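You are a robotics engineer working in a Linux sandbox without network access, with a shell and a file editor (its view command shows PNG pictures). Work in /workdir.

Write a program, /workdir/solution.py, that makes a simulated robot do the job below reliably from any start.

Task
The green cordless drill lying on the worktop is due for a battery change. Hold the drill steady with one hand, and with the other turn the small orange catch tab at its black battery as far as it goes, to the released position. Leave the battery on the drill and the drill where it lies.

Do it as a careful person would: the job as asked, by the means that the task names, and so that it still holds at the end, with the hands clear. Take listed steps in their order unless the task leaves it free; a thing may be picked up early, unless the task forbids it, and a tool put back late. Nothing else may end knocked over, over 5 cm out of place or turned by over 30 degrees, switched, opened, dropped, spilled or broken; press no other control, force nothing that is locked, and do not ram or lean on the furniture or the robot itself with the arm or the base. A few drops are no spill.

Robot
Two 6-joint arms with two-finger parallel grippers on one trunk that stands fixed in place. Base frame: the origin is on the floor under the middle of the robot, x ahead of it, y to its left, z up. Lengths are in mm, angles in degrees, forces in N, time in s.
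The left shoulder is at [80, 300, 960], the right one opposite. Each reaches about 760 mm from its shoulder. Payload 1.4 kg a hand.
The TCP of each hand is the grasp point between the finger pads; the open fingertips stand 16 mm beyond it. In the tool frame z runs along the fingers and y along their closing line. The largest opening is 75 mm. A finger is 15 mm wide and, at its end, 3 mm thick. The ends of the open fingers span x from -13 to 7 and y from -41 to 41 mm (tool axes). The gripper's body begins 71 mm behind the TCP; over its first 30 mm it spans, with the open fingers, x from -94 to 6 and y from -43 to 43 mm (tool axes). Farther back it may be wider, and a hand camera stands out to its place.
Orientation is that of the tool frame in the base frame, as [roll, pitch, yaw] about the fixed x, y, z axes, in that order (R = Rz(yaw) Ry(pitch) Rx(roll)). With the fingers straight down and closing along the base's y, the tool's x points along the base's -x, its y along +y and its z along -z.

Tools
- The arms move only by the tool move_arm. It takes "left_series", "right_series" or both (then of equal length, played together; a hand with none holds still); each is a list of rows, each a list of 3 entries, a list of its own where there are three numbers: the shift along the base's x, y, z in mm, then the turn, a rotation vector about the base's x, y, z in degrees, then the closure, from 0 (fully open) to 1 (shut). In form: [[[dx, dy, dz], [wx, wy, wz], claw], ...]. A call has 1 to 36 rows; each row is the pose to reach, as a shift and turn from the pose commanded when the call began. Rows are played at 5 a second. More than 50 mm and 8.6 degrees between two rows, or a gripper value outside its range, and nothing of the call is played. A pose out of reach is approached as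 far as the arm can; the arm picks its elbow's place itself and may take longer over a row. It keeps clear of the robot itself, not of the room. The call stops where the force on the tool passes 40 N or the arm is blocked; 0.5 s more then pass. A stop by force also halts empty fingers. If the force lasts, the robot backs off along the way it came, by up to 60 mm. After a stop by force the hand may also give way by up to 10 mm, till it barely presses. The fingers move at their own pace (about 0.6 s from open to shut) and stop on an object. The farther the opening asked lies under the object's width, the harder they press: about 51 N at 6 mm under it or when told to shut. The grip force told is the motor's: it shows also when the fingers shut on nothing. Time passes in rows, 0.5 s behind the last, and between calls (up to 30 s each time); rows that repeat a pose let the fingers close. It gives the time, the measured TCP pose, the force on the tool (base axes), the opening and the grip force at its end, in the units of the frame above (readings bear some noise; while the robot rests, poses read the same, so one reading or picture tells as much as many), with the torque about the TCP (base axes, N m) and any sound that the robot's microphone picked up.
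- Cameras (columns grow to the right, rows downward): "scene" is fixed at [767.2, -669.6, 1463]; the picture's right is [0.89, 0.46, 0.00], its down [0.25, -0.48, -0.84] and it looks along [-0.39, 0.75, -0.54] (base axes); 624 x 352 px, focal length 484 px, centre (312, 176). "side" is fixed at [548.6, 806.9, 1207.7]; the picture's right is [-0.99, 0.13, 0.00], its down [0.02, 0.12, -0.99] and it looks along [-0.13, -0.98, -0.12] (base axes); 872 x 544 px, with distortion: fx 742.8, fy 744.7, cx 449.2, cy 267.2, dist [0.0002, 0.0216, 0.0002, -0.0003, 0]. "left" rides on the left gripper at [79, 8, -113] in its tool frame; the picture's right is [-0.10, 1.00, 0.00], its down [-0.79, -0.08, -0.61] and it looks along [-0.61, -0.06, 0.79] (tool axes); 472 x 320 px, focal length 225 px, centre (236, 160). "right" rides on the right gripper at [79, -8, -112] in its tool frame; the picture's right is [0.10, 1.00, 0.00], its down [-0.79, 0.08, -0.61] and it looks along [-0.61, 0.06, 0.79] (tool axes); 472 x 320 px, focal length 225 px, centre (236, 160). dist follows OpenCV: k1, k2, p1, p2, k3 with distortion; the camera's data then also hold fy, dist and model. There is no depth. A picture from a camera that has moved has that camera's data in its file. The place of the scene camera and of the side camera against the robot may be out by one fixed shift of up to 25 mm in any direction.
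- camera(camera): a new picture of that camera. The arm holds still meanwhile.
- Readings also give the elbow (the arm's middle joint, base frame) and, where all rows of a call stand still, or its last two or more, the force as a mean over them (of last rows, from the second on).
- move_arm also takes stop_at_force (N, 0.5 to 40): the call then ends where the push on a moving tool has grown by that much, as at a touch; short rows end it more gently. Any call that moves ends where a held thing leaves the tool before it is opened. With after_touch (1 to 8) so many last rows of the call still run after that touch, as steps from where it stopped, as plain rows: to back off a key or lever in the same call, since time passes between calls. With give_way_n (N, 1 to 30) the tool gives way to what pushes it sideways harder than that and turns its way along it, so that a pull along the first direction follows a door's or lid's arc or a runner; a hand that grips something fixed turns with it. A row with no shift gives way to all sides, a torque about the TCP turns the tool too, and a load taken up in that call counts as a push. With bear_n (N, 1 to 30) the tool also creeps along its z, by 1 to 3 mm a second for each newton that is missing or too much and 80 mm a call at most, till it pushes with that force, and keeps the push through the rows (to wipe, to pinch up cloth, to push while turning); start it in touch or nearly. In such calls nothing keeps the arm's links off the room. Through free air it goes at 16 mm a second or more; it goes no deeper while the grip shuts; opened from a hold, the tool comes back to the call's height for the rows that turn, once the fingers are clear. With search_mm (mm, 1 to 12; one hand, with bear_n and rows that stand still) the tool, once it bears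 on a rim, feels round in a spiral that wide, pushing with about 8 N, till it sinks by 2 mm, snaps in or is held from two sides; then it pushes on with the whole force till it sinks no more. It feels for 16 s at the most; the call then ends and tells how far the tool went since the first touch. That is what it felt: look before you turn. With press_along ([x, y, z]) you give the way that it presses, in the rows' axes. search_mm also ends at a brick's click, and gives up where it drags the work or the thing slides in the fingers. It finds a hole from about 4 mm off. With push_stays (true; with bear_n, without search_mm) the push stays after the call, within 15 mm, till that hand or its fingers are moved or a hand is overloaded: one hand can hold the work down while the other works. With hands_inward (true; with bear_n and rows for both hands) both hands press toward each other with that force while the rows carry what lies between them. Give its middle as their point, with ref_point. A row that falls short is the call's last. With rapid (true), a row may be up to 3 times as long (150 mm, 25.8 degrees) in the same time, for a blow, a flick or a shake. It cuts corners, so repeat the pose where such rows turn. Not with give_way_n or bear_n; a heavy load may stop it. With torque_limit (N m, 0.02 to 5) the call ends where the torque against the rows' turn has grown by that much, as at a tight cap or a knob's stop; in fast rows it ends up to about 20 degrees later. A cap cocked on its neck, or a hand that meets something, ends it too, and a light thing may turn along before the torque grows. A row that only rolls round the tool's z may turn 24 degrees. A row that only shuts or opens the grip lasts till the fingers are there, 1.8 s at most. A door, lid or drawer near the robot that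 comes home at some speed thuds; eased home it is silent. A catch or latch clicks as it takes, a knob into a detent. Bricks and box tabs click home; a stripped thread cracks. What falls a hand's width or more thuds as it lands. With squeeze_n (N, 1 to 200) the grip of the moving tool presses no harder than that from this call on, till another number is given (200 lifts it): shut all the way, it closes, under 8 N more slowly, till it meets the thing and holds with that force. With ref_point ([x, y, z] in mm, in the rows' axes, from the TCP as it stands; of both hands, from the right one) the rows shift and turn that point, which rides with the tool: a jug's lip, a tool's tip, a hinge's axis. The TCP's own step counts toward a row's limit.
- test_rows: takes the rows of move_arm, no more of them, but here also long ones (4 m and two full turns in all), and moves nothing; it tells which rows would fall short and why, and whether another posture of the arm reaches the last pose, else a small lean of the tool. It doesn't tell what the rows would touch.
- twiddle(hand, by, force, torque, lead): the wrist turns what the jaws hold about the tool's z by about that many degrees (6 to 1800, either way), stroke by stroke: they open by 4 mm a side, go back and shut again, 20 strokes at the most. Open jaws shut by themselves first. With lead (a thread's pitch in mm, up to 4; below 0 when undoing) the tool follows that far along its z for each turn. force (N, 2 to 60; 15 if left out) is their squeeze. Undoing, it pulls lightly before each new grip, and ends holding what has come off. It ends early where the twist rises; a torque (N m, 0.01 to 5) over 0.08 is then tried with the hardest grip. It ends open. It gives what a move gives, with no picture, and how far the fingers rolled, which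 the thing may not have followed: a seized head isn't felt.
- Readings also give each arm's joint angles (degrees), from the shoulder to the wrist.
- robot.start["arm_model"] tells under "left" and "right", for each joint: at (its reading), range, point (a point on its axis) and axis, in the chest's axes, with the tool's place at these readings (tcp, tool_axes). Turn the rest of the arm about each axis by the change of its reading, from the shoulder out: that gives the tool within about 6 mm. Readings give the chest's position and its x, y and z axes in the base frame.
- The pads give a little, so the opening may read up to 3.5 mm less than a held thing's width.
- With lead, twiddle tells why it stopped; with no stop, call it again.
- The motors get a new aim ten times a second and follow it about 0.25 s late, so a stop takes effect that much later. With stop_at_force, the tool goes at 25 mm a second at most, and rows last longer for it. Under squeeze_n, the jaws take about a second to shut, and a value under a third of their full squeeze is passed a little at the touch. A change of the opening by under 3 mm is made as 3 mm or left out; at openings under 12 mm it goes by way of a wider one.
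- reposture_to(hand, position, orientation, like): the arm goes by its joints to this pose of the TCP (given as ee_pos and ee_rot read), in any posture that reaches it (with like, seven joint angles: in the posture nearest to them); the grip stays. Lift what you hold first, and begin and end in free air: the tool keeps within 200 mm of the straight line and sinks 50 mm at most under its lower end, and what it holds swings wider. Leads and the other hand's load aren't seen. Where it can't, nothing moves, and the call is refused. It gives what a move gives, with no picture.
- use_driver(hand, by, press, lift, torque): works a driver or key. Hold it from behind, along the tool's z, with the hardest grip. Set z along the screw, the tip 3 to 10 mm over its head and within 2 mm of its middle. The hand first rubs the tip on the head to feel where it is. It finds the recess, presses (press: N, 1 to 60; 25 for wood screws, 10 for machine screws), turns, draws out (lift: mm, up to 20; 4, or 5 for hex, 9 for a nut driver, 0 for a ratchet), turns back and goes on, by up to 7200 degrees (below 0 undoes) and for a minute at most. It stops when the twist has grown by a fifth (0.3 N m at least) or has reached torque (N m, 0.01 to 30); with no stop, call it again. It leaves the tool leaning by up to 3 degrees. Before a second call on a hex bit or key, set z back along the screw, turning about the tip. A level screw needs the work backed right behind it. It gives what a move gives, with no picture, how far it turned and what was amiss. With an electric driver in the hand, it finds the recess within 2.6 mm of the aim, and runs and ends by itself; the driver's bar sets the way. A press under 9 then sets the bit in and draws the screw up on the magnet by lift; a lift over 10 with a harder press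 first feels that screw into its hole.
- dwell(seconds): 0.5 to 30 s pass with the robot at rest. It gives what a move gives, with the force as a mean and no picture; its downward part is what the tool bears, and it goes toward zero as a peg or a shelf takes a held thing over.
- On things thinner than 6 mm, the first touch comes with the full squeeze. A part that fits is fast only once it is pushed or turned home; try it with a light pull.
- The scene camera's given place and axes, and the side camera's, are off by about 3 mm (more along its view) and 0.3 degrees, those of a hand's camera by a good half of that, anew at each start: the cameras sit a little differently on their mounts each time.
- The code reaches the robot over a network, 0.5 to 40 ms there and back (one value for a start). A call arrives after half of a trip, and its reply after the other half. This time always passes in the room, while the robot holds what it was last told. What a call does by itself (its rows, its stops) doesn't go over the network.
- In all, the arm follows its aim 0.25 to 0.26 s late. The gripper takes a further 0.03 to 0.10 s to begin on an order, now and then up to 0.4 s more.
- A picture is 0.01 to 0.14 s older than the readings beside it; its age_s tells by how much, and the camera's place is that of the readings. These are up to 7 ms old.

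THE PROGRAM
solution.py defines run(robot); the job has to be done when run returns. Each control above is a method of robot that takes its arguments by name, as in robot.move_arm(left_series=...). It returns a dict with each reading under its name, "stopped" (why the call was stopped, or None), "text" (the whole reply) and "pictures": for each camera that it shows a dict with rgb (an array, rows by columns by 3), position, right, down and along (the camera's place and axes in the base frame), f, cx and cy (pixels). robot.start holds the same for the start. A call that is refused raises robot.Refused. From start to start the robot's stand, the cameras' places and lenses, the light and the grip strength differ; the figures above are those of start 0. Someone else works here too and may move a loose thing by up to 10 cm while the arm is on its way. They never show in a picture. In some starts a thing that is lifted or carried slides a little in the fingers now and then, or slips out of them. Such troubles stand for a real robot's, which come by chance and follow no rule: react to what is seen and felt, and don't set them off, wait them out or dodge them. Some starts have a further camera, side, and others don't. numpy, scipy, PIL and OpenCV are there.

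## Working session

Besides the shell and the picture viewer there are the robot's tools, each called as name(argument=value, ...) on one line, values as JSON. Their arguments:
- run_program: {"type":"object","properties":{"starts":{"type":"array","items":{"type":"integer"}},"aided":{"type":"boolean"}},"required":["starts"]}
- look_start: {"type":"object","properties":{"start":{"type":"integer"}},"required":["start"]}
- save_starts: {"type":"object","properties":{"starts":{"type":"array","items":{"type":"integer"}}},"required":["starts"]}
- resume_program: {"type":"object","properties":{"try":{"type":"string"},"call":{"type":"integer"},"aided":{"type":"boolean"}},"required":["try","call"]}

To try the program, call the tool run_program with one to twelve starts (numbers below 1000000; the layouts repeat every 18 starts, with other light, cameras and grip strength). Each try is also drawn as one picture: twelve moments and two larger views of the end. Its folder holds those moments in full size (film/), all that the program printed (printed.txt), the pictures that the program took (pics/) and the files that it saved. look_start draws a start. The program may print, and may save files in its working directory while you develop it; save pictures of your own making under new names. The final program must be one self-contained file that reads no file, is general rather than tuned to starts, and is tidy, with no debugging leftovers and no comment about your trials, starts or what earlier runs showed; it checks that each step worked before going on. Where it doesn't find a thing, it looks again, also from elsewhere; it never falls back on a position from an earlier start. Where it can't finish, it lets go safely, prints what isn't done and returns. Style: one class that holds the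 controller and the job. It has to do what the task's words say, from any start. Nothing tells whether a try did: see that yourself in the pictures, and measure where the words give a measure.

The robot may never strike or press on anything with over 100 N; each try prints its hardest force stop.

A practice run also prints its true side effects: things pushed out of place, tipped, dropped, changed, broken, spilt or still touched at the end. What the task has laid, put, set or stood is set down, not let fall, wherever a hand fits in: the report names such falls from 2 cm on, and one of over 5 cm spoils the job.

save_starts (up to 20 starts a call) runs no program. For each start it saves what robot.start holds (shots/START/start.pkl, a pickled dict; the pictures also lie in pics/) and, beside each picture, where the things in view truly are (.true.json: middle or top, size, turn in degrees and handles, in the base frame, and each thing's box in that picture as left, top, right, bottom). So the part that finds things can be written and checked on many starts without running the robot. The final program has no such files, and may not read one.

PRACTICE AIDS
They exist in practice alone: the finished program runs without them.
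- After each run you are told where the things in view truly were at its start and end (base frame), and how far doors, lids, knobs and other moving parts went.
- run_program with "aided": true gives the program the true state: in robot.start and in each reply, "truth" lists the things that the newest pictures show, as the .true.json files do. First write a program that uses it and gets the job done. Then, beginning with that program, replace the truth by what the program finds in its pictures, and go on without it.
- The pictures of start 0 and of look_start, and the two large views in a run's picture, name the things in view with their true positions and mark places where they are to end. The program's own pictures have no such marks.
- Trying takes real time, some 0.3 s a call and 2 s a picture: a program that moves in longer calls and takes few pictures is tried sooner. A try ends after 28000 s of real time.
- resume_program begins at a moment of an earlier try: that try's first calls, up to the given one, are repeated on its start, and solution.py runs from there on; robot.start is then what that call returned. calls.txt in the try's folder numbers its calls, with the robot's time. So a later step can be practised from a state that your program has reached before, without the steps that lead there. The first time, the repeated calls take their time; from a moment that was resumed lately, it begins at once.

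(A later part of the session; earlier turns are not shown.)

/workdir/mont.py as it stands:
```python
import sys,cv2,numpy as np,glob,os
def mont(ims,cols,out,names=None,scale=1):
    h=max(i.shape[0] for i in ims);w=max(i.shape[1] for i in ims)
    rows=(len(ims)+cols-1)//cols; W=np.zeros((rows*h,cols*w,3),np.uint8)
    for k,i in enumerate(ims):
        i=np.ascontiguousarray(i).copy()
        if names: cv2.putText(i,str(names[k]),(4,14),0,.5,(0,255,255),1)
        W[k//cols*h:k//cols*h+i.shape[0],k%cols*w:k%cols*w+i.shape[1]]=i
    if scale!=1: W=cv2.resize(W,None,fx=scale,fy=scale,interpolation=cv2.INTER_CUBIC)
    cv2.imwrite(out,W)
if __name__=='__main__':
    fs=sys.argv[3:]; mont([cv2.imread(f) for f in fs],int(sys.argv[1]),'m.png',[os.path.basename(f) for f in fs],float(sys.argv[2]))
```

run_program(starts=[1,2,3,4,5,6,7,8], aided=true)

```text
start 1: the program ran to its end; ended at 39 s after 43 calls; force stops 0; side effects: none; picture: runs/006_start1/film.png
truly, at the start (base frame, mm): cordless drill middle [507.0, -109.0, 948.0], turned 177.0 degrees; cordless drill battery catch middle [498.0, 6.0, 948.0], turned to 0.0 degrees (shut 0.0, open 60.0); spanner middle [395.0, -512.0, 924.0], turned -96.0 degrees; audio jack middle [528.0, 198.0, 926.0], turned -70.0 degrees; boring bit middle [562.0, 326.0, 931.0], turned -90.0 degrees; safety goggles middle [510.0, -591.0, 957.0], turned -90.0 degrees; boring bit middle [590.0, 326.0, 933.0], turned -90.0 degrees; clear bit tray middle [590.0, 312.0, 940.0], turned -90.0 degrees; hex key middle [385.0, -178.0, 922.0], turned -80.0 degrees; boring bit middle [618.0, 326.0, 934.0], turned -90.0 degrees; glue gun power switch middle [558.0, -359.0, 982.0], turned to -7.0 degrees (shut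 -7.0, open 7.0); glue gun middle [598.0, -391.0, 948.0], turned 34.0 degrees; drill battery middle [456.0, -16.0, 948.0], turned -156.0 degrees; glue gun trigger middle [592.0, -405.0, 948.0], slid to -0.0 (shut 0.0, open 8.0); cordless drill direction slider middle [535.0, -194.0, 948.0], slid to 0.0 (shut 0.0, open 14.0); drill press chuck guard middle [582.0, 535.0, 1236.0], turned to 0.0 degrees (shut 0.0, open 85.0)
truly, at the end (base frame, mm): cordless drill middle [513.0, -108.0, 948.0], turned 179.0 degrees; cordless drill battery catch middle [534.0, 2.0, 948.0], turned to 59.9 degrees (shut 0.0, open 60.0); cordless drill trigger middle [526.0, -114.0, 948.0], slid to -0.0 (shut 0.0, open 8.0); drill battery middle [458.0, -17.0, 948.0], turned -149.0 degrees; audio jack middle [528.0, 198.0, 926.0], turned -70.0 degrees; hex key middle [385.0, -178.0, 922.0], turned -80.0 degrees; oak cube speaker middle [620.0, -41.0, 965.0], turned -102.0 degrees; cordless drill chuck middle [626.0, -121.0, 948.0], turned to 0.3 degrees (shut 0.0, open 360.0); boring bit middle [562.0, 326.0, 931.0], turned -90.0 degrees; clear bit tray middle [590.0, 312.0, 940.0], turned -90.0 degrees; boring bit middle [590.0, 326.0, 933.0], turned -90.0 degrees; boring bit middle [618.0, 326.0, 934.0], turned -90.0 degrees; glue gun power switch middle [558.0, -359.0, 982.0], turned to -7.0 degrees (shut -7.0, open 7.0); glue gun middle [598.0, -391.0, 948.0], turned 34.0 degrees; glue gun trigger middle [592.0, -405.0, 948.0], slid to -0.0 (shut 0.0, open 8.0); inductor coil middle [901.0, 105.0, 1038.0], turned -113.0 degrees
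truly, parts that move: cordless drill battery catch turns from 0 (shut) to 60 (open) degrees: 0 at the start, 0 to 60 on the way, 59.9 at the end; glue gun power switch turns from -7 (shut) to 7 (open) degrees: -7 at the start, -7 to -7 on the way, -7 at the end; glue gun trigger slides from 0 (shut) to 8 (open) mm: -0 at the start, -0 to -0 on the way, -0 at the end; cordless drill direction slider slides from 0 (shut) to 14 (open) mm: 0 at the start, 0 to 0 on the way, 0 at the end; drill press chuck guard turns from 0 (shut) to 85 (open) degrees: 0 at the start, 0 to 0 on the way, 0 at the end; cordless drill trigger slides from 0 (shut) to 8 (open) mm: -0 at the start, -0 to -0 on the way, -0 at the end; cordless drill chuck turns from 0 (shut) to 360 (open) degrees: -0 at the start, -0 to 0.3 on the way, 0.3 at the end

start 2: the program ran to its end; ended at 38 s after 44 calls; force stops 0; side effects: none; picture: runs/006_start2/film.png
truly, at the start (base frame, mm): cordless drill middle [507.0, -59.0, 948.0], turned 177.0 degrees; cordless drill battery catch middle [498.0, 56.0, 948.0], turned to 0.0 degrees (shut 0.0, open 60.0); spanner middle [395.0, -462.0, 924.0], turned -96.0 degrees; audio jack middle [528.0, 248.0, 926.0], turned -70.0 degrees; safety goggles middle [510.0, -541.0, 957.0], turned -90.0 degrees; boring bit middle [562.0, 376.0, 931.0], turned -90.0 degrees; clear bit tray middle [590.0, 362.0, 940.0], turned -90.0 degrees; boring bit middle [590.0, 376.0, 933.0], turned -90.0 degrees; drill battery middle [456.0, 34.0, 948.0], turned -156.0 degrees; boring bit middle [618.0, 376.0, 934.0], turned -90.0 degrees; glue gun power switch middle [558.0, -309.0, 982.0], turned to -7.0 degrees (shut -7.0, open 7.0); hex key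 middle [385.0, -128.0, 922.0], turned -80.0 degrees; glue gun middle [598.0, -341.0, 948.0], turned 34.0 degrees; cross screwdriver middle [405.0, -811.0, 935.0], turned -82.0 degrees; glue gun trigger middle [592.0, -355.0, 948.0], slid to -0.0 (shut 0.0, open 8.0); moisture meter middle [509.0, -722.0, 933.0], turned 8.0 degrees
truly, at the end (base frame, mm): cordless drill middle [510.0, -63.0, 948.0], turned 179.0 degrees; cordless drill battery catch middle [538.0, 44.0, 948.0], turned to 59.8 degrees (shut 0.0, open 60.0); cordless drill trigger middle [522.0, -71.0, 948.0], slid to -0.0 (shut 0.0, open 8.0); drill battery middle [460.0, 31.0, 948.0], turned -151.0 degrees; audio jack middle [528.0, 248.0, 926.0], turned -70.0 degrees; hex key middle [385.0, -128.0, 922.0], turned -80.0 degrees; cordless drill direction slider middle [535.0, -148.0, 948.0], slid to 0.0 (shut 0.0, open 14.0); oak cube speaker middle [620.0, 9.0, 965.0], turned -102.0 degrees; cordless drill chuck middle [621.0, -84.0, 948.0], turned to 0.3 degrees (shut 0.0, open 360.0); boring bit middle [562.0, 376.0, 931.0], turned -90.0 degrees; clear bit tray middle [590.0, 362.0, 940.0], turned -90.0 degrees; boring bit middle [590.0, 376.0, 933.0], turned -90.0 degrees; boring bit middle [618.0, 376.0, 934.0], turned -90.0 degrees; glue gun power switch middle [558.0, -309.0, 982.0], turned to -7.0 degrees (shut -7.0, open 7.0); glue gun middle [598.0, -341.0, 948.0], turned 34.0 degrees; glue gun trigger middle [592.0, -355.0, 948.0], slid to -0.0 (shut 0.0, open 8.0)
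truly, parts that move: cordless drill battery catch turns from 0 (shut) to 60 (open) degrees: 0 at the start, 0 to 60 on the way, 59.8 at the end; glue gun power switch turns from -7 (shut) to 7 (open) degrees: -7 at the start, -7 to -7 on the way, -7 at the end; glue gun trigger slides from 0 (shut) to 8 (open) mm: -0 at the start, -0 to -0 on the way, -0 at the end; cordless drill trigger slides from 0 (shut) to 8 (open) mm: -0 at the start, -0 to -0 on the way, -0 at the end; cordless drill direction slider slides from 0 (shut) to 14 (open) mm: 0 at the start, 0 to 0 on the way, 0 at the end; cordless drill chuck turns from 0 (shut) to 360 (open) degrees: -0 at the start, -0 to 0.3 on the way, 0.3 at the end

start 3: the program ran to its end; ended at 38 s after 42 calls; force stops 0; side effects: none; picture: runs/006_start3/film.png
truly, at the start (base frame, mm): cordless drill middle [557.0, -109.0, 948.0], turned 177.0 degrees; cordless drill battery catch middle [548.0, 6.0, 948.0], turned to 0.0 degrees (shut 0.0, open 60.0); hex key middle [435.0, -178.0, 922.0], turned -80.0 degrees; spanner middle [445.0, -512.0, 924.0], turned -96.0 degrees; audio jack middle [578.0, 198.0, 926.0], turned -70.0 degrees; boring bit middle [612.0, 326.0, 931.0], turned -90.0 degrees; glue gun power switch middle [608.0, -359.0, 982.0], turned to -7.0 degrees (shut -7.0, open 7.0); cordless drill trigger middle [569.0, -117.0, 948.0], slid to -0.0 (shut 0.0, open 8.0); clear bit tray middle [640.0, 312.0, 940.0], turned -90.0 degrees; boring bit middle [640.0, 326.0, 933.0], turned -90.0 degrees; glue gun middle [648.0, -391.0, 948.0], turned 34.0 degrees; drill battery middle [506.0, -16.0, 948.0], turned -156.0 degrees; boring bit middle [668.0, 326.0, 934.0],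 turned -90.0 degrees; safety goggles middle [560.0, -591.0, 957.0], turned -90.0 degrees; cordless drill chuck middle [669.0, -128.0, 948.0], turned to -0.0 degrees (shut 0.0, open 360.0)
truly, at the end (base frame, mm): cordless drill middle [559.0, -111.0, 948.0], turned 176.0 degrees; cordless drill battery catch middle [585.0, -3.0, 948.0], turned to 59.9 degrees (shut 0.0, open 60.0); cordless drill trigger middle [571.0, -118.0, 948.0], slid to -0.0 (shut 0.0, open 8.0); drill battery middle [508.0, -17.0, 948.0], turned -153.0 degrees; audio jack middle [578.0, 198.0, 926.0], turned -70.0 degrees; hex key middle [435.0, -178.0, 922.0], turned -80.0 degrees; oak cube speaker middle [671.0, -42.0, 965.0], turned -102.0 degrees; cordless drill chuck middle [671.0, -130.0, 948.0], turned to 0.3 degrees (shut 0.0, open 360.0); boring bit middle [612.0, 326.0, 931.0], turned -90.0 degrees; clear bit tray middle [640.0, 312.0, 940.0], turned -90.0 degrees; boring bit middle [640.0, 326.0, 933.0], turned -90.0 degrees; boring bit middle [668.0, 326.0, 934.0], turned -90.0 degrees; glue gun power switch middle [608.0, -359.0, 982.0], turned to -7.0 degrees (shut -7.0, open 7.0); glue gun middle [648.0, -391.0, 948.0], turned 34.0 degrees; inductor coil middle [951.0, 105.0, 1038.0], turned -113.0 degrees; inductor coil middle [952.0, 64.0, 1038.0], turned -103.0 degrees
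truly, parts that move: cordless drill battery catch turns from 0 (shut) to 60 (open) degrees: 0 at the start, 0 to 59.9 on the way, 59.9 at the end; glue gun power switch turns from -7 (shut) to 7 (open) degrees: -7 at the start, -7 to -7 on the way, -7 at the end; cordless drill trigger slides from 0 (shut) to 8 (open) mm: -0 at the start, -0 to -0 on the way, -0 at the end; cordless drill chuck turns from 0 (shut) to 360 (open) degrees: -0 at the start, -0 to 0.3 on the way, 0.3 at the end; drill press chuck guard turns from 0 (shut) to 85 (open) degrees: 0 at the start, 0 to 0 on the way, 0 at the end

start 4: the program ran to its end; ended at 39 s after 45 calls; force stops 0; side effects: none; picture: runs/006_start4/film.png
truly, at the start (base frame, mm): cordless drill middle [507.0, -109.0, 948.0], turned 177.0 degrees; cordless drill battery catch middle [498.0, 6.0, 948.0], turned to 0.0 degrees (shut 0.0, open 60.0); spanner middle [395.0, -512.0, 924.0], turned -96.0 degrees; audio jack middle [528.0, 198.0, 926.0], turned -70.0 degrees; boring bit middle [562.0, 326.0, 931.0], turned -90.0 degrees; safety goggles middle [510.0, -591.0, 957.0], turned -90.0 degrees; boring bit middle [590.0, 326.0, 933.0], turned -90.0 degrees; clear bit tray middle [590.0, 312.0, 940.0], turned -90.0 degrees; hex key middle [385.0, -178.0, 922.0], turned -80.0 degrees; boring bit middle [618.0, 326.0, 934.0], turned -90.0 degrees; glue gun power switch middle [558.0, -359.0, 982.0], turned to -7.0 degrees (shut -7.0, open 7.0); drill battery middle [456.0, -16.0, 948.0], turned -156.0 degrees; glue gun middle [598.0, -391.0, 948.0], turned 34.0 degrees; glue gun trigger middle [592.0, -405.0, 948.0], slid to -0.0 (shut 0.0, open 8.0); cordless drill direction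 slider middle [535.0, -194.0, 948.0], slid to 0.0 (shut 0.0, open 14.0); drill press chuck guard middle [582.0, 535.0, 1236.0], turned to 0.0 degrees (shut 0.0, open 85.0)
truly, at the end (base frame, mm): cordless drill middle [507.0, -124.0, 948.0], turned -175.0 degrees; cordless drill battery catch middle [544.0, -19.0, 948.0], turned to 59.8 degrees (shut 0.0, open 60.0); cordless drill trigger middle [518.0, -132.0, 948.0], slid to -0.0 (shut 0.0, open 8.0); drill battery middle [466.0, -25.0, 948.0], turned -137.0 degrees; audio jack middle [528.0, 198.0, 926.0], turned -70.0 degrees; cordless drill direction slider middle [525.0, -210.0, 948.0], slid to 0.0 (shut 0.0, open 14.0); hex key middle [385.0, -178.0, 922.0], turned -80.0 degrees; oak cube speaker middle [624.0, -44.0, 965.0], turned -105.0 degrees; cordless drill chuck middle [616.0, -154.0, 948.0], turned to 0.0 degrees (shut 0.0, open 360.0); boring bit middle [562.0, 326.0, 931.0], turned -90.0 degrees; clear bit tray middle [590.0, 312.0, 940.0], turned -90.0 degrees; boring bit middle [590.0, 326.0, 933.0], turned -90.0 degrees; boring bit middle [618.0, 326.0, 934.0], turned -90.0 degrees; glue gun power switch middle [558.0, -359.0, 982.0], turned to -7.0 degrees (shut -7.0, open 7.0); glue gun middle [598.0, -391.0, 948.0], turned 34.0 degrees; glue gun trigger middle [592.0, -405.0, 948.0], slid to -0.0 (shut 0.0, open 8.0)
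truly, parts that move: cordless drill battery catch turns from 0 (shut) to 60 (open) degrees: 0 at the start, 0 to 59.9 on the way, 59.8 at the end; glue gun power switch turns from -7 (shut) to 7 (open) degrees: -7 at the start, -7 to -7 on the way, -7 at the end; glue gun trigger slides from 0 (shut) to 8 (open) mm: -0 at the start, -0 to -0 on the way, -0 at the end; cordless drill direction slider slides from 0 (shut) to 14 (open) mm: 0 at the start, 0 to 0 on the way, 0 at the end; drill press chuck guard turns from 0 (shut) to 85 (open) degrees: 0 at the start, 0 to 0 on the way, 0 at the end; cordless drill trigger slides from 0 (shut) to 8 (open) mm: -0 at the start, -0 to -0 on the way, -0 at the end; cordless drill chuck turns from 0 (shut) to 360 (open) degrees: -0 at the start, -0 to -0 on the way, 0 at the end

start 5: the program ran to its end; ended at 39 s after 44 calls; force stops 0; side effects: none; picture: runs/006_start5/film.png
truly, at the start (base frame, mm): cordless drill middle [507.0, -59.0, 948.0], turned 177.0 degrees; cordless drill battery catch middle [498.0, 56.0, 948.0], turned to 0.0 degrees (shut 0.0, open 60.0); spanner middle [395.0, -462.0, 924.0], turned -96.0 degrees; audio jack middle [528.0, 248.0, 926.0], turned -70.0 degrees; safety goggles middle [510.0, -541.0, 957.0], turned -90.0 degrees; boring bit middle [562.0, 376.0, 931.0], turned -90.0 degrees; clear bit tray middle [590.0, 362.0, 940.0], turned -90.0 degrees; boring bit middle [590.0, 376.0, 933.0], turned -90.0 degrees; drill battery middle [456.0, 34.0, 948.0], turned -156.0 degrees; boring bit middle [618.0, 376.0, 934.0], turned -90.0 degrees; glue gun power switch middle [558.0, -309.0, 982.0], turned to -7.0 degrees (shut -7.0, open 7.0); hex key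 middle [385.0, -128.0, 922.0], turned -80.0 degrees; glue gun middle [598.0, -341.0, 948.0], turned 34.0 degrees; cross screwdriver middle [405.0, -811.0, 935.0], turned -82.0 degrees; glue gun trigger middle [592.0, -355.0, 948.0], slid to -0.0 (shut 0.0, open 8.0); moisture meter middle [509.0, -722.0, 933.0], turned 8.0 degrees
truly, at the end (base frame, mm): cordless drill middle [510.0, -69.0, 948.0], turned -176.0 degrees; cordless drill battery catch middle [541.0, 38.0, 948.0], turned to 59.9 degrees (shut 0.0, open 60.0); cordless drill trigger middle [522.0, -77.0, 948.0], slid to -0.0 (shut 0.0, open 8.0); drill battery middle [463.0, 27.0, 948.0], turned -142.0 degrees; audio jack middle [528.0, 248.0, 926.0], turned -70.0 degrees; cordless drill direction slider middle [534.0, -155.0, 948.0], slid to 0.0 (shut 0.0, open 14.0); hex key middle [385.0, -128.0, 922.0], turned -80.0 degrees; oak cube speaker middle [625.0, 8.0, 965.0], turned -105.0 degrees; cordless drill chuck middle [621.0, -93.0, 948.0], turned to 0.0 degrees (shut 0.0, open 360.0); boring bit middle [562.0, 376.0, 931.0], turned -90.0 degrees; clear bit tray middle [590.0, 362.0, 940.0], turned -90.0 degrees; boring bit middle [590.0, 376.0, 933.0], turned -90.0 degrees; boring bit middle [618.0, 376.0, 934.0], turned -90.0 degrees; glue gun power switch middle [558.0, -309.0, 982.0], turned to -7.0 degrees (shut -7.0, open 7.0); glue gun middle [598.0, -341.0, 948.0], turned 34.0 degrees; glue gun trigger middle [592.0, -355.0, 948.0], slid to -0.0 (shut 0.0, open 8.0)
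truly, parts that move: cordless drill battery catch turns from 0 (shut) to 60 (open) degrees: 0 at the start, 0 to 60 on the way, 59.9 at the end; glue gun power switch turns from -7 (shut) to 7 (open) degrees: -7 at the start, -7 to -7 on the way, -7 at the end; glue gun trigger slides from 0 (shut) to 8 (open) mm: -0 at the start, -0 to -0 on the way, -0 at the end; cordless drill trigger slides from 0 (shut) to 8 (open) mm: -0 at the start, -0 to -0 on the way, -0 at the end; cordless drill direction slider slides from 0 (shut) to 14 (open) mm: 0 at the start, 0 to 0 on the way, 0 at the end; cordless drill chuck turns from 0 (shut) to 360 (open) degrees: -0 at the start, -0 to -0 on the way, 0 at the end

start 6: the program ran to its end; ended at 39 s after 43 calls; force stops 0; side effects: none; picture: runs/006_start6/film.png
truly, at the start (base frame, mm): cordless drill middle [557.0, -109.0, 948.0], turned 177.0 degrees; cordless drill battery catch middle [548.0, 6.0, 948.0], turned to 0.0 degrees (shut 0.0, open 60.0); hex key middle [435.0, -178.0, 922.0], turned -80.0 degrees; spanner middle [445.0, -512.0, 924.0], turned -96.0 degrees; audio jack middle [578.0, 198.0, 926.0], turned -70.0 degrees; cordless drill direction slider middle [585.0, -194.0, 948.0], slid to 0.0 (shut 0.0, open 14.0); boring bit middle [612.0, 326.0, 931.0], turned -90.0 degrees; glue gun power switch middle [608.0, -359.0, 982.0], turned to -7.0 degrees (shut -7.0, open 7.0); cordless drill trigger middle [569.0, -117.0, 948.0], slid to -0.0 (shut 0.0, open 8.0); clear bit tray middle [640.0, 312.0, 940.0], turned -90.0 degrees; boring bit middle [640.0, 326.0, 933.0], turned -90.0 degrees; glue gun middle [648.0, -391.0, 948.0], turned 34.0 degrees; drill battery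 middle [506.0, -16.0, 948.0], turned -156.0 degrees; boring bit middle [668.0, 326.0, 934.0], turned -90.0 degrees; safety goggles middle [560.0, -591.0, 957.0], turned -90.0 degrees; cordless drill chuck middle [669.0, -128.0, 948.0], turned to -0.0 degrees (shut 0.0, open 360.0)
truly, at the end (base frame, mm): cordless drill middle [558.0, -120.0, 948.0], turned -178.0 degrees; cordless drill battery catch middle [593.0, -15.0, 948.0], turned to 59.9 degrees (shut 0.0, open 60.0); cordless drill trigger middle [569.0, -129.0, 948.0], slid to -0.0 (shut 0.0, open 8.0); drill battery middle [515.0, -22.0, 948.0], turned -145.0 degrees; audio jack middle [578.0, 198.0, 926.0], turned -70.0 degrees; cordless drill direction slider middle [577.0, -207.0, 948.0], slid to 0.0 (shut 0.0, open 14.0); hex key middle [435.0, -178.0, 922.0], turned -80.0 degrees; oak cube speaker middle [680.0, -44.0, 965.0], turned -105.0 degrees; cordless drill chuck middle [668.0, -149.0, 948.0], turned to 0.1 degrees (shut 0.0, open 360.0); boring bit middle [612.0, 326.0, 931.0], turned -90.0 degrees; clear bit tray middle [640.0, 312.0, 940.0], turned -90.0 degrees; boring bit middle [640.0, 326.0, 933.0], turned -90.0 degrees; boring bit middle [668.0, 326.0, 934.0], turned -90.0 degrees; glue gun power switch middle [608.0, -359.0, 982.0], turned to -7.0 degrees (shut -7.0, open 7.0); glue gun middle [648.0, -391.0, 948.0], turned 34.0 degrees; inductor coil middle [951.0, 105.0, 1038.0], turned -113.0 degrees
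truly, parts that move: cordless drill battery catch turns from 0 (shut) to 60 (open) degrees: 0 at the start, 0 to 60 on the way, 59.9 at the end; cordless drill direction slider slides from 0 (shut) to 14 (open) mm: 0 at the start, 0 to 0 on the way, 0 at the end; glue gun power switch turns from -7 (shut) to 7 (open) degrees: -7 at the start, -7 to -7 on the way, -7 at the end; cordless drill trigger slides from 0 (shut) to 8 (open) mm: -0 at the start, -0 to -0 on the way, -0 at the end; cordless drill chuck turns from 0 (shut) to 360 (open) degrees: -0 at the start, -0 to 0.1 on the way, 0.1 at the end; drill press chuck guard turns from 0 (shut) to 85 (open) degrees: 0 at the start, 0 to 0 on the way, 0 at the end

start 7: the program ran to its end; ended at 38 s after 43 calls; force stops 0; side effects: none; picture: runs/006_start7/film.png
truly, at the start (base frame, mm): cordless drill middle [507.0, -109.0, 948.0], turned 177.0 degrees; cordless drill battery catch middle [498.0, 6.0, 948.0], turned to 0.0 degrees (shut 0.0, open 60.0); spanner middle [395.0, -512.0, 924.0], turned -96.0 degrees; audio jack middle [528.0, 198.0, 926.0], turned -70.0 degrees; boring bit middle [562.0, 326.0, 931.0], turned -90.0 degrees; safety goggles middle [510.0, -591.0, 957.0], turned -90.0 degrees; boring bit middle [590.0, 326.0, 933.0], turned -90.0 degrees; clear bit tray middle [590.0, 312.0, 940.0], turned -90.0 degrees; hex key middle [385.0, -178.0, 922.0], turned -80.0 degrees; boring bit middle [618.0, 326.0, 934.0], turned -90.0 degrees; glue gun power switch middle [558.0, -359.0, 982.0], turned to -7.0 degrees (shut -7.0, open 7.0); drill battery middle [456.0, -16.0, 948.0], turned -156.0 degrees; glue gun middle [598.0, -391.0, 948.0], turned 34.0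 degrees; cordless drill direction slider middle [535.0, -194.0, 948.0], slid to 0.0 (shut 0.0, open 14.0); drill press chuck guard middle [582.0, 535.0, 1236.0], turned to 0.0 degrees (shut 0.0, open 85.0); moisture meter middle [509.0, -772.0, 933.0], turned 8.0 degrees
truly, at the end (base frame, mm): cordless drill middle [513.0, -124.0, 948.0], turned -174.0 degrees; cordless drill battery catch middle [528.0, -8.0, 948.0], turned to 19.1 degrees (shut 0.0, open 60.0); cordless drill trigger middle [524.0, -133.0, 948.0], slid to -0.0 (shut 0.0, open 8.0); drill battery middle [472.0, -25.0, 948.0], turned -135.0 degrees; audio jack middle [528.0, 198.0, 926.0], turned -70.0 degrees; hex key middle [385.0, -178.0, 922.0], turned -80.0 degrees; cordless drill direction slider middle [531.0, -211.0, 948.0], slid to 0.0 (shut 0.0, open 14.0); oak cube speaker middle [620.0, -41.0, 965.0], turned -102.0 degrees; cordless drill chuck middle [622.0, -155.0, 948.0], turned to 0.3 degrees (shut 0.0, open 360.0); boring bit middle [562.0, 326.0, 931.0], turned -90.0 degrees; clear bit tray middle [590.0, 312.0, 940.0], turned -90.0 degrees; boring bit middle [590.0, 326.0, 933.0], turned -90.0 degrees; boring bit middle [618.0, 326.0, 934.0], turned -90.0 degrees; glue gun power switch middle [558.0, -359.0, 982.0], turned to -7.0 degrees (shut -7.0, open 7.0); glue gun middle [598.0, -391.0, 948.0], turned 34.0 degrees; inductor coil middle [901.0, 105.0, 1038.0], turned -113.0 degrees
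truly, parts that move: cordless drill battery catch turns from 0 (shut) to 60 (open) degrees: 0 at the start, 0 to 19.8 on the way, 19.1 at the end; glue gun power switch turns from -7 (shut) to 7 (open) degrees: -7 at the start, -7 to -7 on the way, -7 at the end; cordless drill direction slider slides from 0 (shut) to 14 (open) mm: 0 at the start, 0 to 0 on the way, 0 at the end; drill press chuck guard turns from 0 (shut) to 85 (open) degrees: 0 at the start, 0 to 0 on the way, 0 at the end; cordless drill trigger slides from 0 (shut) to 8 (open) mm: -0 at the start, -0 to -0 on the way, -0 at the end; cordless drill chuck turns from 0 (shut) to 360 (open) degrees: -0 at the start, -0 to 0.3 on the way, 0.3 at the end

start 8: the program ran to its end; ended at 40 s after 44 calls; force stops 0; side effects: none; picture: runs/006_start8/film.png
truly, at the start (base frame, mm): cordless drill middle [507.0, -59.0, 948.0], turned 177.0 degrees; cordless drill battery catch middle [498.0, 56.0, 948.0], turned to 0.0 degrees (shut 0.0, open 60.0); spanner middle [395.0, -462.0, 924.0], turned -96.0 degrees; audio jack middle [528.0, 248.0, 926.0], turned -70.0 degrees; safety goggles middle [510.0, -541.0, 957.0], turned -90.0 degrees; boring bit middle [562.0, 376.0, 931.0], turned -90.0 degrees; clear bit tray middle [590.0, 362.0, 940.0], turned -90.0 degrees; boring bit middle [590.0, 376.0, 933.0], turned -90.0 degrees; drill battery middle [456.0, 34.0, 948.0], turned -156.0 degrees; boring bit middle [618.0, 376.0, 934.0], turned -90.0 degrees; glue gun power switch middle [558.0, -309.0, 982.0], turned to -7.0 degrees (shut -7.0, open 7.0); hex key middle [385.0, -128.0, 922.0], turned -80.0 degrees; glue gun middle [598.0, -341.0, 948.0], turned 34.0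 degrees; glue gun trigger middle [592.0, -355.0, 948.0], slid to -0.0 (shut 0.0, open 8.0); moisture meter middle [509.0, -722.0, 933.0], turned 8.0 degrees; cross screwdriver middle [405.0, -811.0, 935.0], turned -82.0 degrees
truly, at the end (base frame, mm): cordless drill middle [509.0, -71.0, 948.0], turned -179.0 degrees; cordless drill battery catch middle [545.0, 34.0, 948.0], turned to 60.0 degrees (shut 0.0, open 60.0); cordless drill trigger middle [520.0, -79.0, 948.0], slid to -0.0 (shut 0.0, open 8.0); drill battery middle [467.0, 28.0, 948.0], turned -144.0 degrees; audio jack middle [528.0, 248.0, 926.0], turned -70.0 degrees; cordless drill direction slider middle [528.0, -157.0, 948.0], slid to 0.0 (shut 0.0, open 14.0); hex key middle [385.0, -128.0, 922.0], turned -80.0 degrees; oak cube speaker middle [623.0, 6.0, 965.0], turned -104.0 degrees; cordless drill chuck middle [619.0, -100.0, 948.0], turned to 0.0 degrees (shut 0.0, open 360.0); boring bit middle [562.0, 376.0, 931.0], turned -90.0 degrees; clear bit tray middle [590.0, 362.0, 940.0], turned -90.0 degrees; boring bit middle [590.0, 376.0, 933.0], turned -90.0 degrees; boring bit middle [618.0, 376.0, 934.0], turned -90.0 degrees; glue gun power switch middle [558.0, -309.0, 982.0], turned to -7.0 degrees (shut -7.0, open 7.0); glue gun middle [598.0, -341.0, 948.0], turned 34.0 degrees; glue gun trigger middle [592.0, -355.0, 948.0], slid to -0.0 (shut 0.0, open 8.0)
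truly, parts that move: cordless drill battery catch turns from 0 (shut) to 60 (open) degrees: 0 at the start, 0 to 60 on the way, 60 at the end; glue gun power switch turns from -7 (shut) to 7 (open) degrees: -7 at the start, -7 to -7 on the way, -7 at the end; glue gun trigger slides from 0 (shut) to 8 (open) mm: -0 at the start, -0 to -0 on the way, -0 at the end; cordless drill trigger slides from 0 (shut) to 8 (open) mm: -0 at the start, -0 to -0 on the way, -0 at the end; cordless drill direction slider slides from 0 (shut) to 14 (open) mm: 0 at the start, 0 to 0 on the way, 0 at the end; cordless drill chuck turns from 0 (shut) to 360 (open) degrees: -0 at the start, -0 to -0 on the way, 0 at the end
```

```bash
cd /workdir && cat > summ.py <<'E'
import sys,pickle,numpy as np
np.set_printoptions(precision=1,suppress=True,linewidth=200)
def get(ts,n):
    for t in ts:
        if t['name']==n: return t
def pose(ts):
    c=get(ts,'cordless drill battery catch');s=get(ts,'cordless drill trigger') or get(ts,'cordless drill direction slider');k=get(ts,'cordless drill chuck')
    yaw=None
    if s: yaw=np.degrees(np.arctan2(-s['axis'][1],-s['axis'][0]))
    return (c['pivot'] if c else None,c['now'] if c else None,None if yaw is None else round(yaw,1))
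if __name__=='__main__':
  for d in sys.argv[1:]:
    st,log=pickle.load(open(d+'/log.pkl','rb')); print(d)
    for i,(tag,r) in enumerate(log):
        if tag=='cam':
            sp=get(r.get('truth',[]),'oak cube speaker')
            print(i,list(r['pictures'])[0],pose(r.get('truth',[])),sp and sp['centre'][:2],'R',np.array(r['right_ee_pos']),r['right_grip_width'],r['right_wrist_force'],'L',np.array(r['left_ee_pos']),r['left_grip_width'],r['left_wrist_force'])
E
python3 summ.py runs/006_start7 runs/006_start4; grep -h "LOOK" runs/006_start7/log.txt | cut -c1-90
```

```text
runs/006_start7
LOOK 0 right [505.8 -23.4 952.9] [ 0.2 -1.  -1.5] phi -0.0 q 0.61 n 280 [0.3 1.  1.1 0.7 0
LOOK 1 left [518.8 -32.4 933.2] [1.  1.6 3.7] phi -0.0 q 0.71 n 139 [2.3 1.4 1.8 0.7 0.9 0
LOOK 2 right [506.1 -28.  953.2] [ 0.4 -0.8 -1.3] phi -0.0 q 0.60 n 272 [0.3 0.6 0.7 0.6 0
LOOK 3 right [508.4 -30.  944.4] [ 1.1 -0.2 -2.1] phi -0.0 q 0.45 n 241 [0.4 0.4 1.4 0.8 0
LOOK 4 right [510.1 -28.6 943.3] [ 1.1  0.  -1.3] phi -0.0 q 0.44 n 235 [0.6 0.3 1.3 0.7 0
LOOK 5 left [515.7 -27.4 938. ] [0.4 1.8 3.1] phi -0.0 q 0.82 n 218 [0.9 0.4 0.4 0.4 0.4 0
LOOK 6 left [515.2 -26.3 940.2] [0.4 2.  2.2] phi 0.0 q 0.77 n 239 [0.6 0.3 0.3 0.3 0.3 0.
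LOOK 7 left [515.4 -26.6 940.8] [0.1 2.3 1.6] phi 0.0 q 0.81 n 240 [0.6 0.3 0.2 0.3 0.3 0.
LOOK 8 left [515.3 -26.5 940.7] [0.  2.4 1.3] phi 0.0 q 0.83 n 219 [0.6 0.3 0.2 0.3 0.2 0.
LOOK 9 left [519.1 -28.  941.6] [-0.1  2.4  0.3] phi 2.4 q 0.84 n 230 [0.6 0.3 0.2 0.3 0.3
LOOK 10 left [514.4 -25.4 944.8] [0.2 2.2 1.1] phi 14.1 q 0.47 n 265 [1.8 0.6 0.4 0.4 0.3 
LOOK 11 left [510.7 -24.3 945.9] [1.3 2.4 2. ] phi 18.9 q 0.47 n 274 [1.3 0.5 0.3 0.3 0.4 
LOOK 12 left [510.5 -25.2 947.2] [1.7 2.4 2.3] phi 26.7 q 0.41 n 287 [1.7 0.9 0.4 0.3 0.4 
LOOK 13 left [510.8 -24.8 948.5] [1.9 2.2 2.4] phi 31.1 q 0.40 n 300 [2.2 1.2 0.4 0.3 0.4 
LOOK 14 left [510.2 -23.  948.5] [1.9 2.2 2.4] phi 29.4 q 0.37 n 315 [1.8 1.  0.3 0.3 0.4 
LOOK 15 left [512.1 -21.1 949.8] [2.3 2.8 2.3] phi 26.8 q 0.34 n 260 [2.5 2.  0.8 0.6 0.6 
LOOK 16 left [513.9 -22.5 952.8] [2.2 2.7 2.3] phi 34.5 q 0.34 n 187 [2.  2.  1.3 0.6 0.7 
LOOK 17 right [510.5 -28.5 943.5] [ 0.9  0.4 -2. ] phi 37.8 q 0.25 n 302 [1.1 1.9 1.7 0.7 Traceback (most recent call last):
  File "/workdir/summ.py", line 17, in <module>
    print(i,list(r['pictures'])[0],pose(r.get('truth',[])),sp and sp['centre'][:2],'R',np.array(r['right_ee_pos']),r['right_grip_width'],r['right_wrist_force'],'L',np.array(r['left_ee_pos']),r['left_grip_width'],r['left_wrist_force'])
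                                                                                                ~^^^^^^^^^^^^^^^^
KeyError: 'right_ee_pos'
```

```bash
cd /workdir && sed -i "s/    for i,(tag,r) in enumerate(log):/    r={}\n    for i,(tag,r1) in enumerate(log):\n        r={**r,**r1}/" summ.py && python3 summ.py runs/006_start7 runs/006_start4; python3 mont.py 4 0.5 runs/006_start7/look*.png; python3 -c "
import pickle
st,log=pickle.load(open('/workdir/runs/006_start7/log.pkl','rb'))
print([list(r.keys()) for t,r in log[:3]])
for t,r in log:
    if t=='move' and ('hear' in r['text'] or 'sound' in r['text'] or 'click' in r['text']): print(r['text'][-300:])
print(log[-10][1]['text'])"
```

```text
runs/006_start7
2 scene ([509.0, -28.0, 948.0], 0.0, np.float64(19.9)) [620.0, -41.0] R [ 450.  -105.6 1058.7] 75.0 [-1.2, -1.9, 0.2] L [ 453.4   99.2 1045.4] 75.0 [-0.4, 0.6, 1.8]
3 right ([509.0, -28.0, 948.0], 0.0, np.float64(19.9)) [620.0, -41.0] R [ 450.  -105.6 1058.7] 75.0 [-1.2, -1.9, 0.2] L [ 453.4   99.2 1045.4] 75.0 [-0.4, 0.6, 1.8]
4 left ([509.0, -28.0, 948.0], 0.0, np.float64(19.9)) [620.0, -41.0] R [ 450.  -105.6 1058.7] 75.0 [-1.2, -1.9, 0.2] L [ 453.4   99.2 1045.4] 75.0 [-0.4, 0.6, 1.8]
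7 right ([509.0, -28.0, 948.0], 0.0, np.float64(19.9)) [620.0, -41.0] R [ 448.2  -94.3 1003.1] 75.0 [-2.8, -2.5, 0.9] L [ 453.3   99.2 1045.2] 75.0 [-0.3, 0.9, 3.1]
10 right ([509.0, -28.0, 948.0], 0.0, np.float64(19.9)) [620.0, -41.0] R [462.1 -87.6 958.4] 75.0 [-1.6, 0.0, 1.4] L [ 453.3   99.1 1045. ] 75.0 [0.0, -0.1, 2.1]
12 right ([509.0, -26.0, 948.0], 0.0, np.float64(21.7)) [620.0, -41.0] R [465.  -89.2 960.7] 51.1 [0.8, 0.1, 3.4] L [ 453.1   98.9 1044.9] 75.0 [-0.1, 0.9, 1.2]
14 left ([509.0, -26.0, 948.0], 0.0, np.float64(21.7)) [620.0, -41.0] R [465.  -89.3 960.7] 51.1 [0.0, 0.4, 3.3] L [463.3  56.3 973.5] 36.0 [-2.2, 2.1, 2.2]
18 left ([509.0, -26.0, 948.0], 0.0, np.float64(21.7)) [620.0, -41.0] R [465.  -89.2 960.7] 51.1 [1.0, 0.4, 2.7] L [484.2  42.2 953.3] 36.0 [-2.6, 0.8, 0.2]
21 left ([509.0, -26.0, 948.0], 0.0, np.float64(21.7)) [620.0, -41.0] R [465.  -89.2 960.7] 51.1 [1.1, -0.2, 2.6] L [497.8  31.  943.8] 36.0 [-3.2, 2.7, -0.6]
23 left ([510.0, -26.0, 948.0], 0.0, np.float64(21.2)) [620.0, -41.0] R [465.  -89.2 960.7] 51.1 [0.7, -0.2, 2.8] L [497.7  31.  943.1] 20.5 [-3.3, 3.0, -0.1]
25 left ([513.0, -30.0, 948.0], 2.4, np.float64(19.3)) [620.0, -41.0] R [465.9 -90.6 960.8] 50.8 [0.4, 1.0, 2.8] L [506.2  30.2 943.7] 20.5 [-7.9, 2.8, 0.0]
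27 left ([519.0, -38.0, 948.0], 4.9, np.float64(16.3)) [620.0, -41.0] R [468.5 -95.9 961. ] 50.5 [2.7, -1.0, 3.0] L [519.9  24.4 944.5] 20.5 [-13.0, 5.4, 1.7]
29 left ([521.0, -41.0, 948.0], 7.4, np.float64(15.0)) [620.0, -41.0] R [469.2 -97.4 960.9] 50.5 [2.0, -0.6, 2.2] L [525.1  21.3 945.1] 20.8 [-10.2, 4.9, 0.1]
31 left ([523.0, -43.0, 948.0], 13.4, np.float64(13.9)) [620.0, -41.0] R [469.7 -99.  960.8] 50.5 [2.7, -0.4, 2.6] L [532.5  17.1 945.8] 20.8 [-9.9, 5.6, 0.7]
33 left ([523.0, -44.0, 948.0], 19.8, np.float64(13.9)) [620.0, -41.0] R [469.8 -99.4 960.8] 50.5 [3.3, -1.8, 3.2] L [538.9  15.5 945.7] 21.4 [-8.0, 5.2, 0.2]
35 left ([523.0, -44.0, 948.0], 19.1, np.float64(13.9)) [620.0, -41.0] R [469.8 -99.3 960.9] 50.5 [1.8, -1.2, 2.9] L [538.3  16.9 946.2] 36.0 [-0.2, -0.7, 0.2]
37 left ([523.0, -44.0, 948.0], 19.1, np.float64(13.9)) [620.0, -41.0] R [469.7 -99.2 960.9] 50.5 [1.5, -1.9, 2.4] L [528.3  44.8 967.8] 36.0 [5.7, -1.5, -2.0]
40 left ([524.0, -43.0, 948.0], 19.1, np.float64(13.9)) [620.0, -41.0] R [ 441.7 -107.8 1040.8] 74.7 [-2.0, -2.1, -4.0] L [ 489.7  104.7 1027.2] 36.0 [3.6, -0.7, 0.2]
41 right ([524.0, -43.0, 948.0], 19.1, np.float64(13.9)) [620.0, -41.0] R [ 441.7 -107.8 1040.8] 74.7 [-2.0, -2.1, -4.0] L [ 489.7  104.7 1027.2] 36.0 [3.6, -0.7, 0.2]
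42 scene ([524.0, -43.0, 948.0], 19.1, np.float64(13.9)) [620.0, -41.0] R [ 441.7 -107.8 1040.8] 74.7 [-2.0, -2.1, -4.0] L [ 489.7  104.7 1027.2] 36.0 [3.6, -0.7, 0.2]
runs/006_start4
2 scene ([509.0, -28.0, 948.0], 0.0, np.float64(19.9)) [620.0, -41.0] R [ 431.   -90.4 1061.2] 74.9 [-5.0, -3.2, -4.2] L [ 432.8  114.9 1045.2] 74.9 [0.7, 1.5, 2.0]
3 right ([509.0, -28.0, 948.0], 0.0, np.float64(19.9)) [620.0, -41.0] R [ 431.   -90.4 1061.2] 74.9 [-5.0, -3.2, -4.2] L [ 432.8  114.9 1045.2] 74.9 [0.7, 1.5, 2.0]
4 left ([509.0, -28.0, 948.0], 0.0, np.float64(19.9)) [620.0, -41.0] R [ 431.   -90.4 1061.2] 74.9 [-5.0, -3.2, -4.2] L [ 432.8  114.9 1045.2] 74.9 [0.7, 1.5, 2.0]
6 right ([509.0, -28.0, 948.0], 0.0, np.float64(19.9)) [620.0, -41.0] R [ 453.8  -97.6 1006.9] 74.9 [-1.9, -0.3, -0.5] L [ 432.7  114.7 1045. ] 74.9 [-0.3, 0.3, 1.7]
10 right ([509.0, -28.0, 948.0], 0.0, np.float64(19.9)) [620.0, -41.0] R [467.8 -91.2 957.5] 74.9 [-2.5, -0.6, -0.3] L [ 432.6  114.6 1044.8] 74.9 [-0.3, 1.2, 1.7]
12 right ([509.0, -28.0, 948.0], 0.0, np.float64(19.9)) [620.0, -41.0] R [468.6 -90.1 958.1] 52.6 [-1.7, -0.5, 0.3] L [ 432.7  114.5 1044.6] 74.9 [0.4, 0.2, 2.2]
15 left ([509.0, -28.0, 948.0], 0.0, np.float64(19.9)) [620.0, -41.0] R [468.6 -90.1 958.1] 52.6 [-1.9, -1.0, -0.2] L [467.3  61.1 980.7] 36.0 [-2.7, 1.8, 0.0]
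19 left ([509.0, -28.0, 948.0], 0.0, np.float64(19.9)) [620.0, -41.0] R [468.6 -90.1 958.1] 52.6 [-1.3, -0.8, 0.7] L [490.   39.6 957.9] 36.0 [0.4, 0.7, 1.9]
23 left ([509.0, -28.0, 948.0], 0.0, np.float64(19.9)) [620.0, -41.0] R [468.6 -90.1 958.1] 52.6 [-1.2, -0.7, -0.2] L [503.3  24.9 949.1] 36.0 [2.4, -0.2, 1.4]
25 left ([509.0, -28.0, 948.0], 0.0, np.float64(19.9)) [620.0, -41.0] R [468.6 -90.2 958.3] 52.6 [-2.2, -0.3, 0.6] L [502.1  25.  945.7] 20.2 [-1.0, 0.8, 1.5]
27 left ([511.0, -31.0, 948.0], 2.2, np.float64(18.6)) [620.0, -41.0] R [468.5 -91.6 958.5] 52.3 [3.9, 2.7, 2.4] L [509.3  23.1 945.5] 20.2 [-7.1, 2.7, -0.1]
29 left ([516.0, -39.0, 948.0], 6.2, np.float64(15.7)) [620.0, -41.0] R [469.5 -95.9 958.3] 52.3 [2.9, 0.5, 2.1] L [522.9  17.2 944.8] 20.2 [-8.7, 3.4, 0.9]
31 left ([518.0, -43.0, 948.0], 30.1, np.float64(13.9)) [620.0, -41.0] R [470.3 -98.7 958.2] 52.3 [1.8, 0.3, 1.9] L [549.7   7.9 945. ] 21.1 [-11.1, 4.0, 0.7]
33 left ([518.0, -43.0, 948.0], 50.9, np.float64(13.9)) [620.0, -41.0] R [470.2 -98.7 958.2] 52.3 [2.8, 0.1, 3.4] L [566.2  -4.6 945.2] 21.1 [-9.6, 4.3, -0.8]
35 left ([518.0, -43.0, 948.0], 59.9, np.float64(13.9)) [622.0, -42.0] R [470.1 -98.7 958.2] 52.3 [2.6, -1.3, 1.3] L [572.1 -10.5 945.7] 20.4 [-7.9, 3.2, -0.2]
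37 left ([518.0, -43.0, 948.0], 59.8, np.float64(13.9)) [624.0, -44.0] R [470.  -98.7 958.2] 52.3 [1.9, -0.6, 2.5] L [572.4 -11.2 946. ] 35.5 [-0.8, 0.4, 0.5]
39 left ([517.0, -43.0, 948.0], 59.8, np.float64(13.9)) [624.0, -44.0] R [470.  -98.7 958.2] 52.3 [2.2, -1.1, 2.7] L [550.7  21.2 959. ] 35.5 [4.1, -1.5, -1.0]
42 left ([517.0, -43.0, 948.0], 59.8, np.float64(13.9)) [624.0, -44.0] R [ 448.2 -112.3 1045.7] 74.9 [-2.0, -1.3, -3.4] L [ 515.2   84.5 1016.9] 35.5 [6.6, -2.1, -1.6]
43 right ([517.0, -43.0, 948.0], 59.8, np.float64(13.9)) [624.0, -44.0] R [ 448.2 -112.3 1045.7] 74.9 [-2.0, -1.3, -3.4] L [ 515.2   84.5 1016.9] 35.5 [6.6, -2.1, -1.6]
44 scene ([517.0, -43.0, 948.0], 59.8, np.float64(13.9)) [624.0, -44.0] R [ 448.2 -112.3 1045.7] 74.9 [-2.0, -1.3, -3.4] L [ 515.2   84.5 1016.9] 35.5 [6.6, -2.1, -1.6]
[['stopped', 'text', 't', 'left_ee_pos', 'left_ee_rot', 'left_wrist_force', 'left_ft_torque', 'left_grip_width', 'left_grip_force', 'left_joint angles', 'left_elbow', 'right_ee_pos', 'right_ee_rot', 'right_wrist_force', 'right_ft_torque', 'right_grip_width', 'right_grip_force', 'right_joint angles', 'right_elbow', "left joints allow a turn about the tool's z of", "right joints allow a turn about the tool's z of", 'chest position', 'chest axes', 'truth', 'pictures'], ['stopped', 'text', 't', 'left_ee_pos', 'left_ee_rot', 'left_wrist_force', 'left_ft_torque', 'left_grip_width', 'left_grip_force', 'left_joint angles', 'left_elbow', 'right_ee_pos', 'right_ee_rot', 'right_wrist_force', 'right_ft_torque', 'right_grip_width', 'right_grip_force', 'right_joint angles', 'right_elbow', "left joints allow a turn about the tool's z of", "right joints allow a turn about the tool's z of", 'chest position', 'chest axes', 'truth', 'pictures'], ['stopped', 'text', 'taken', 'truth',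 'pictures']]
taken
```

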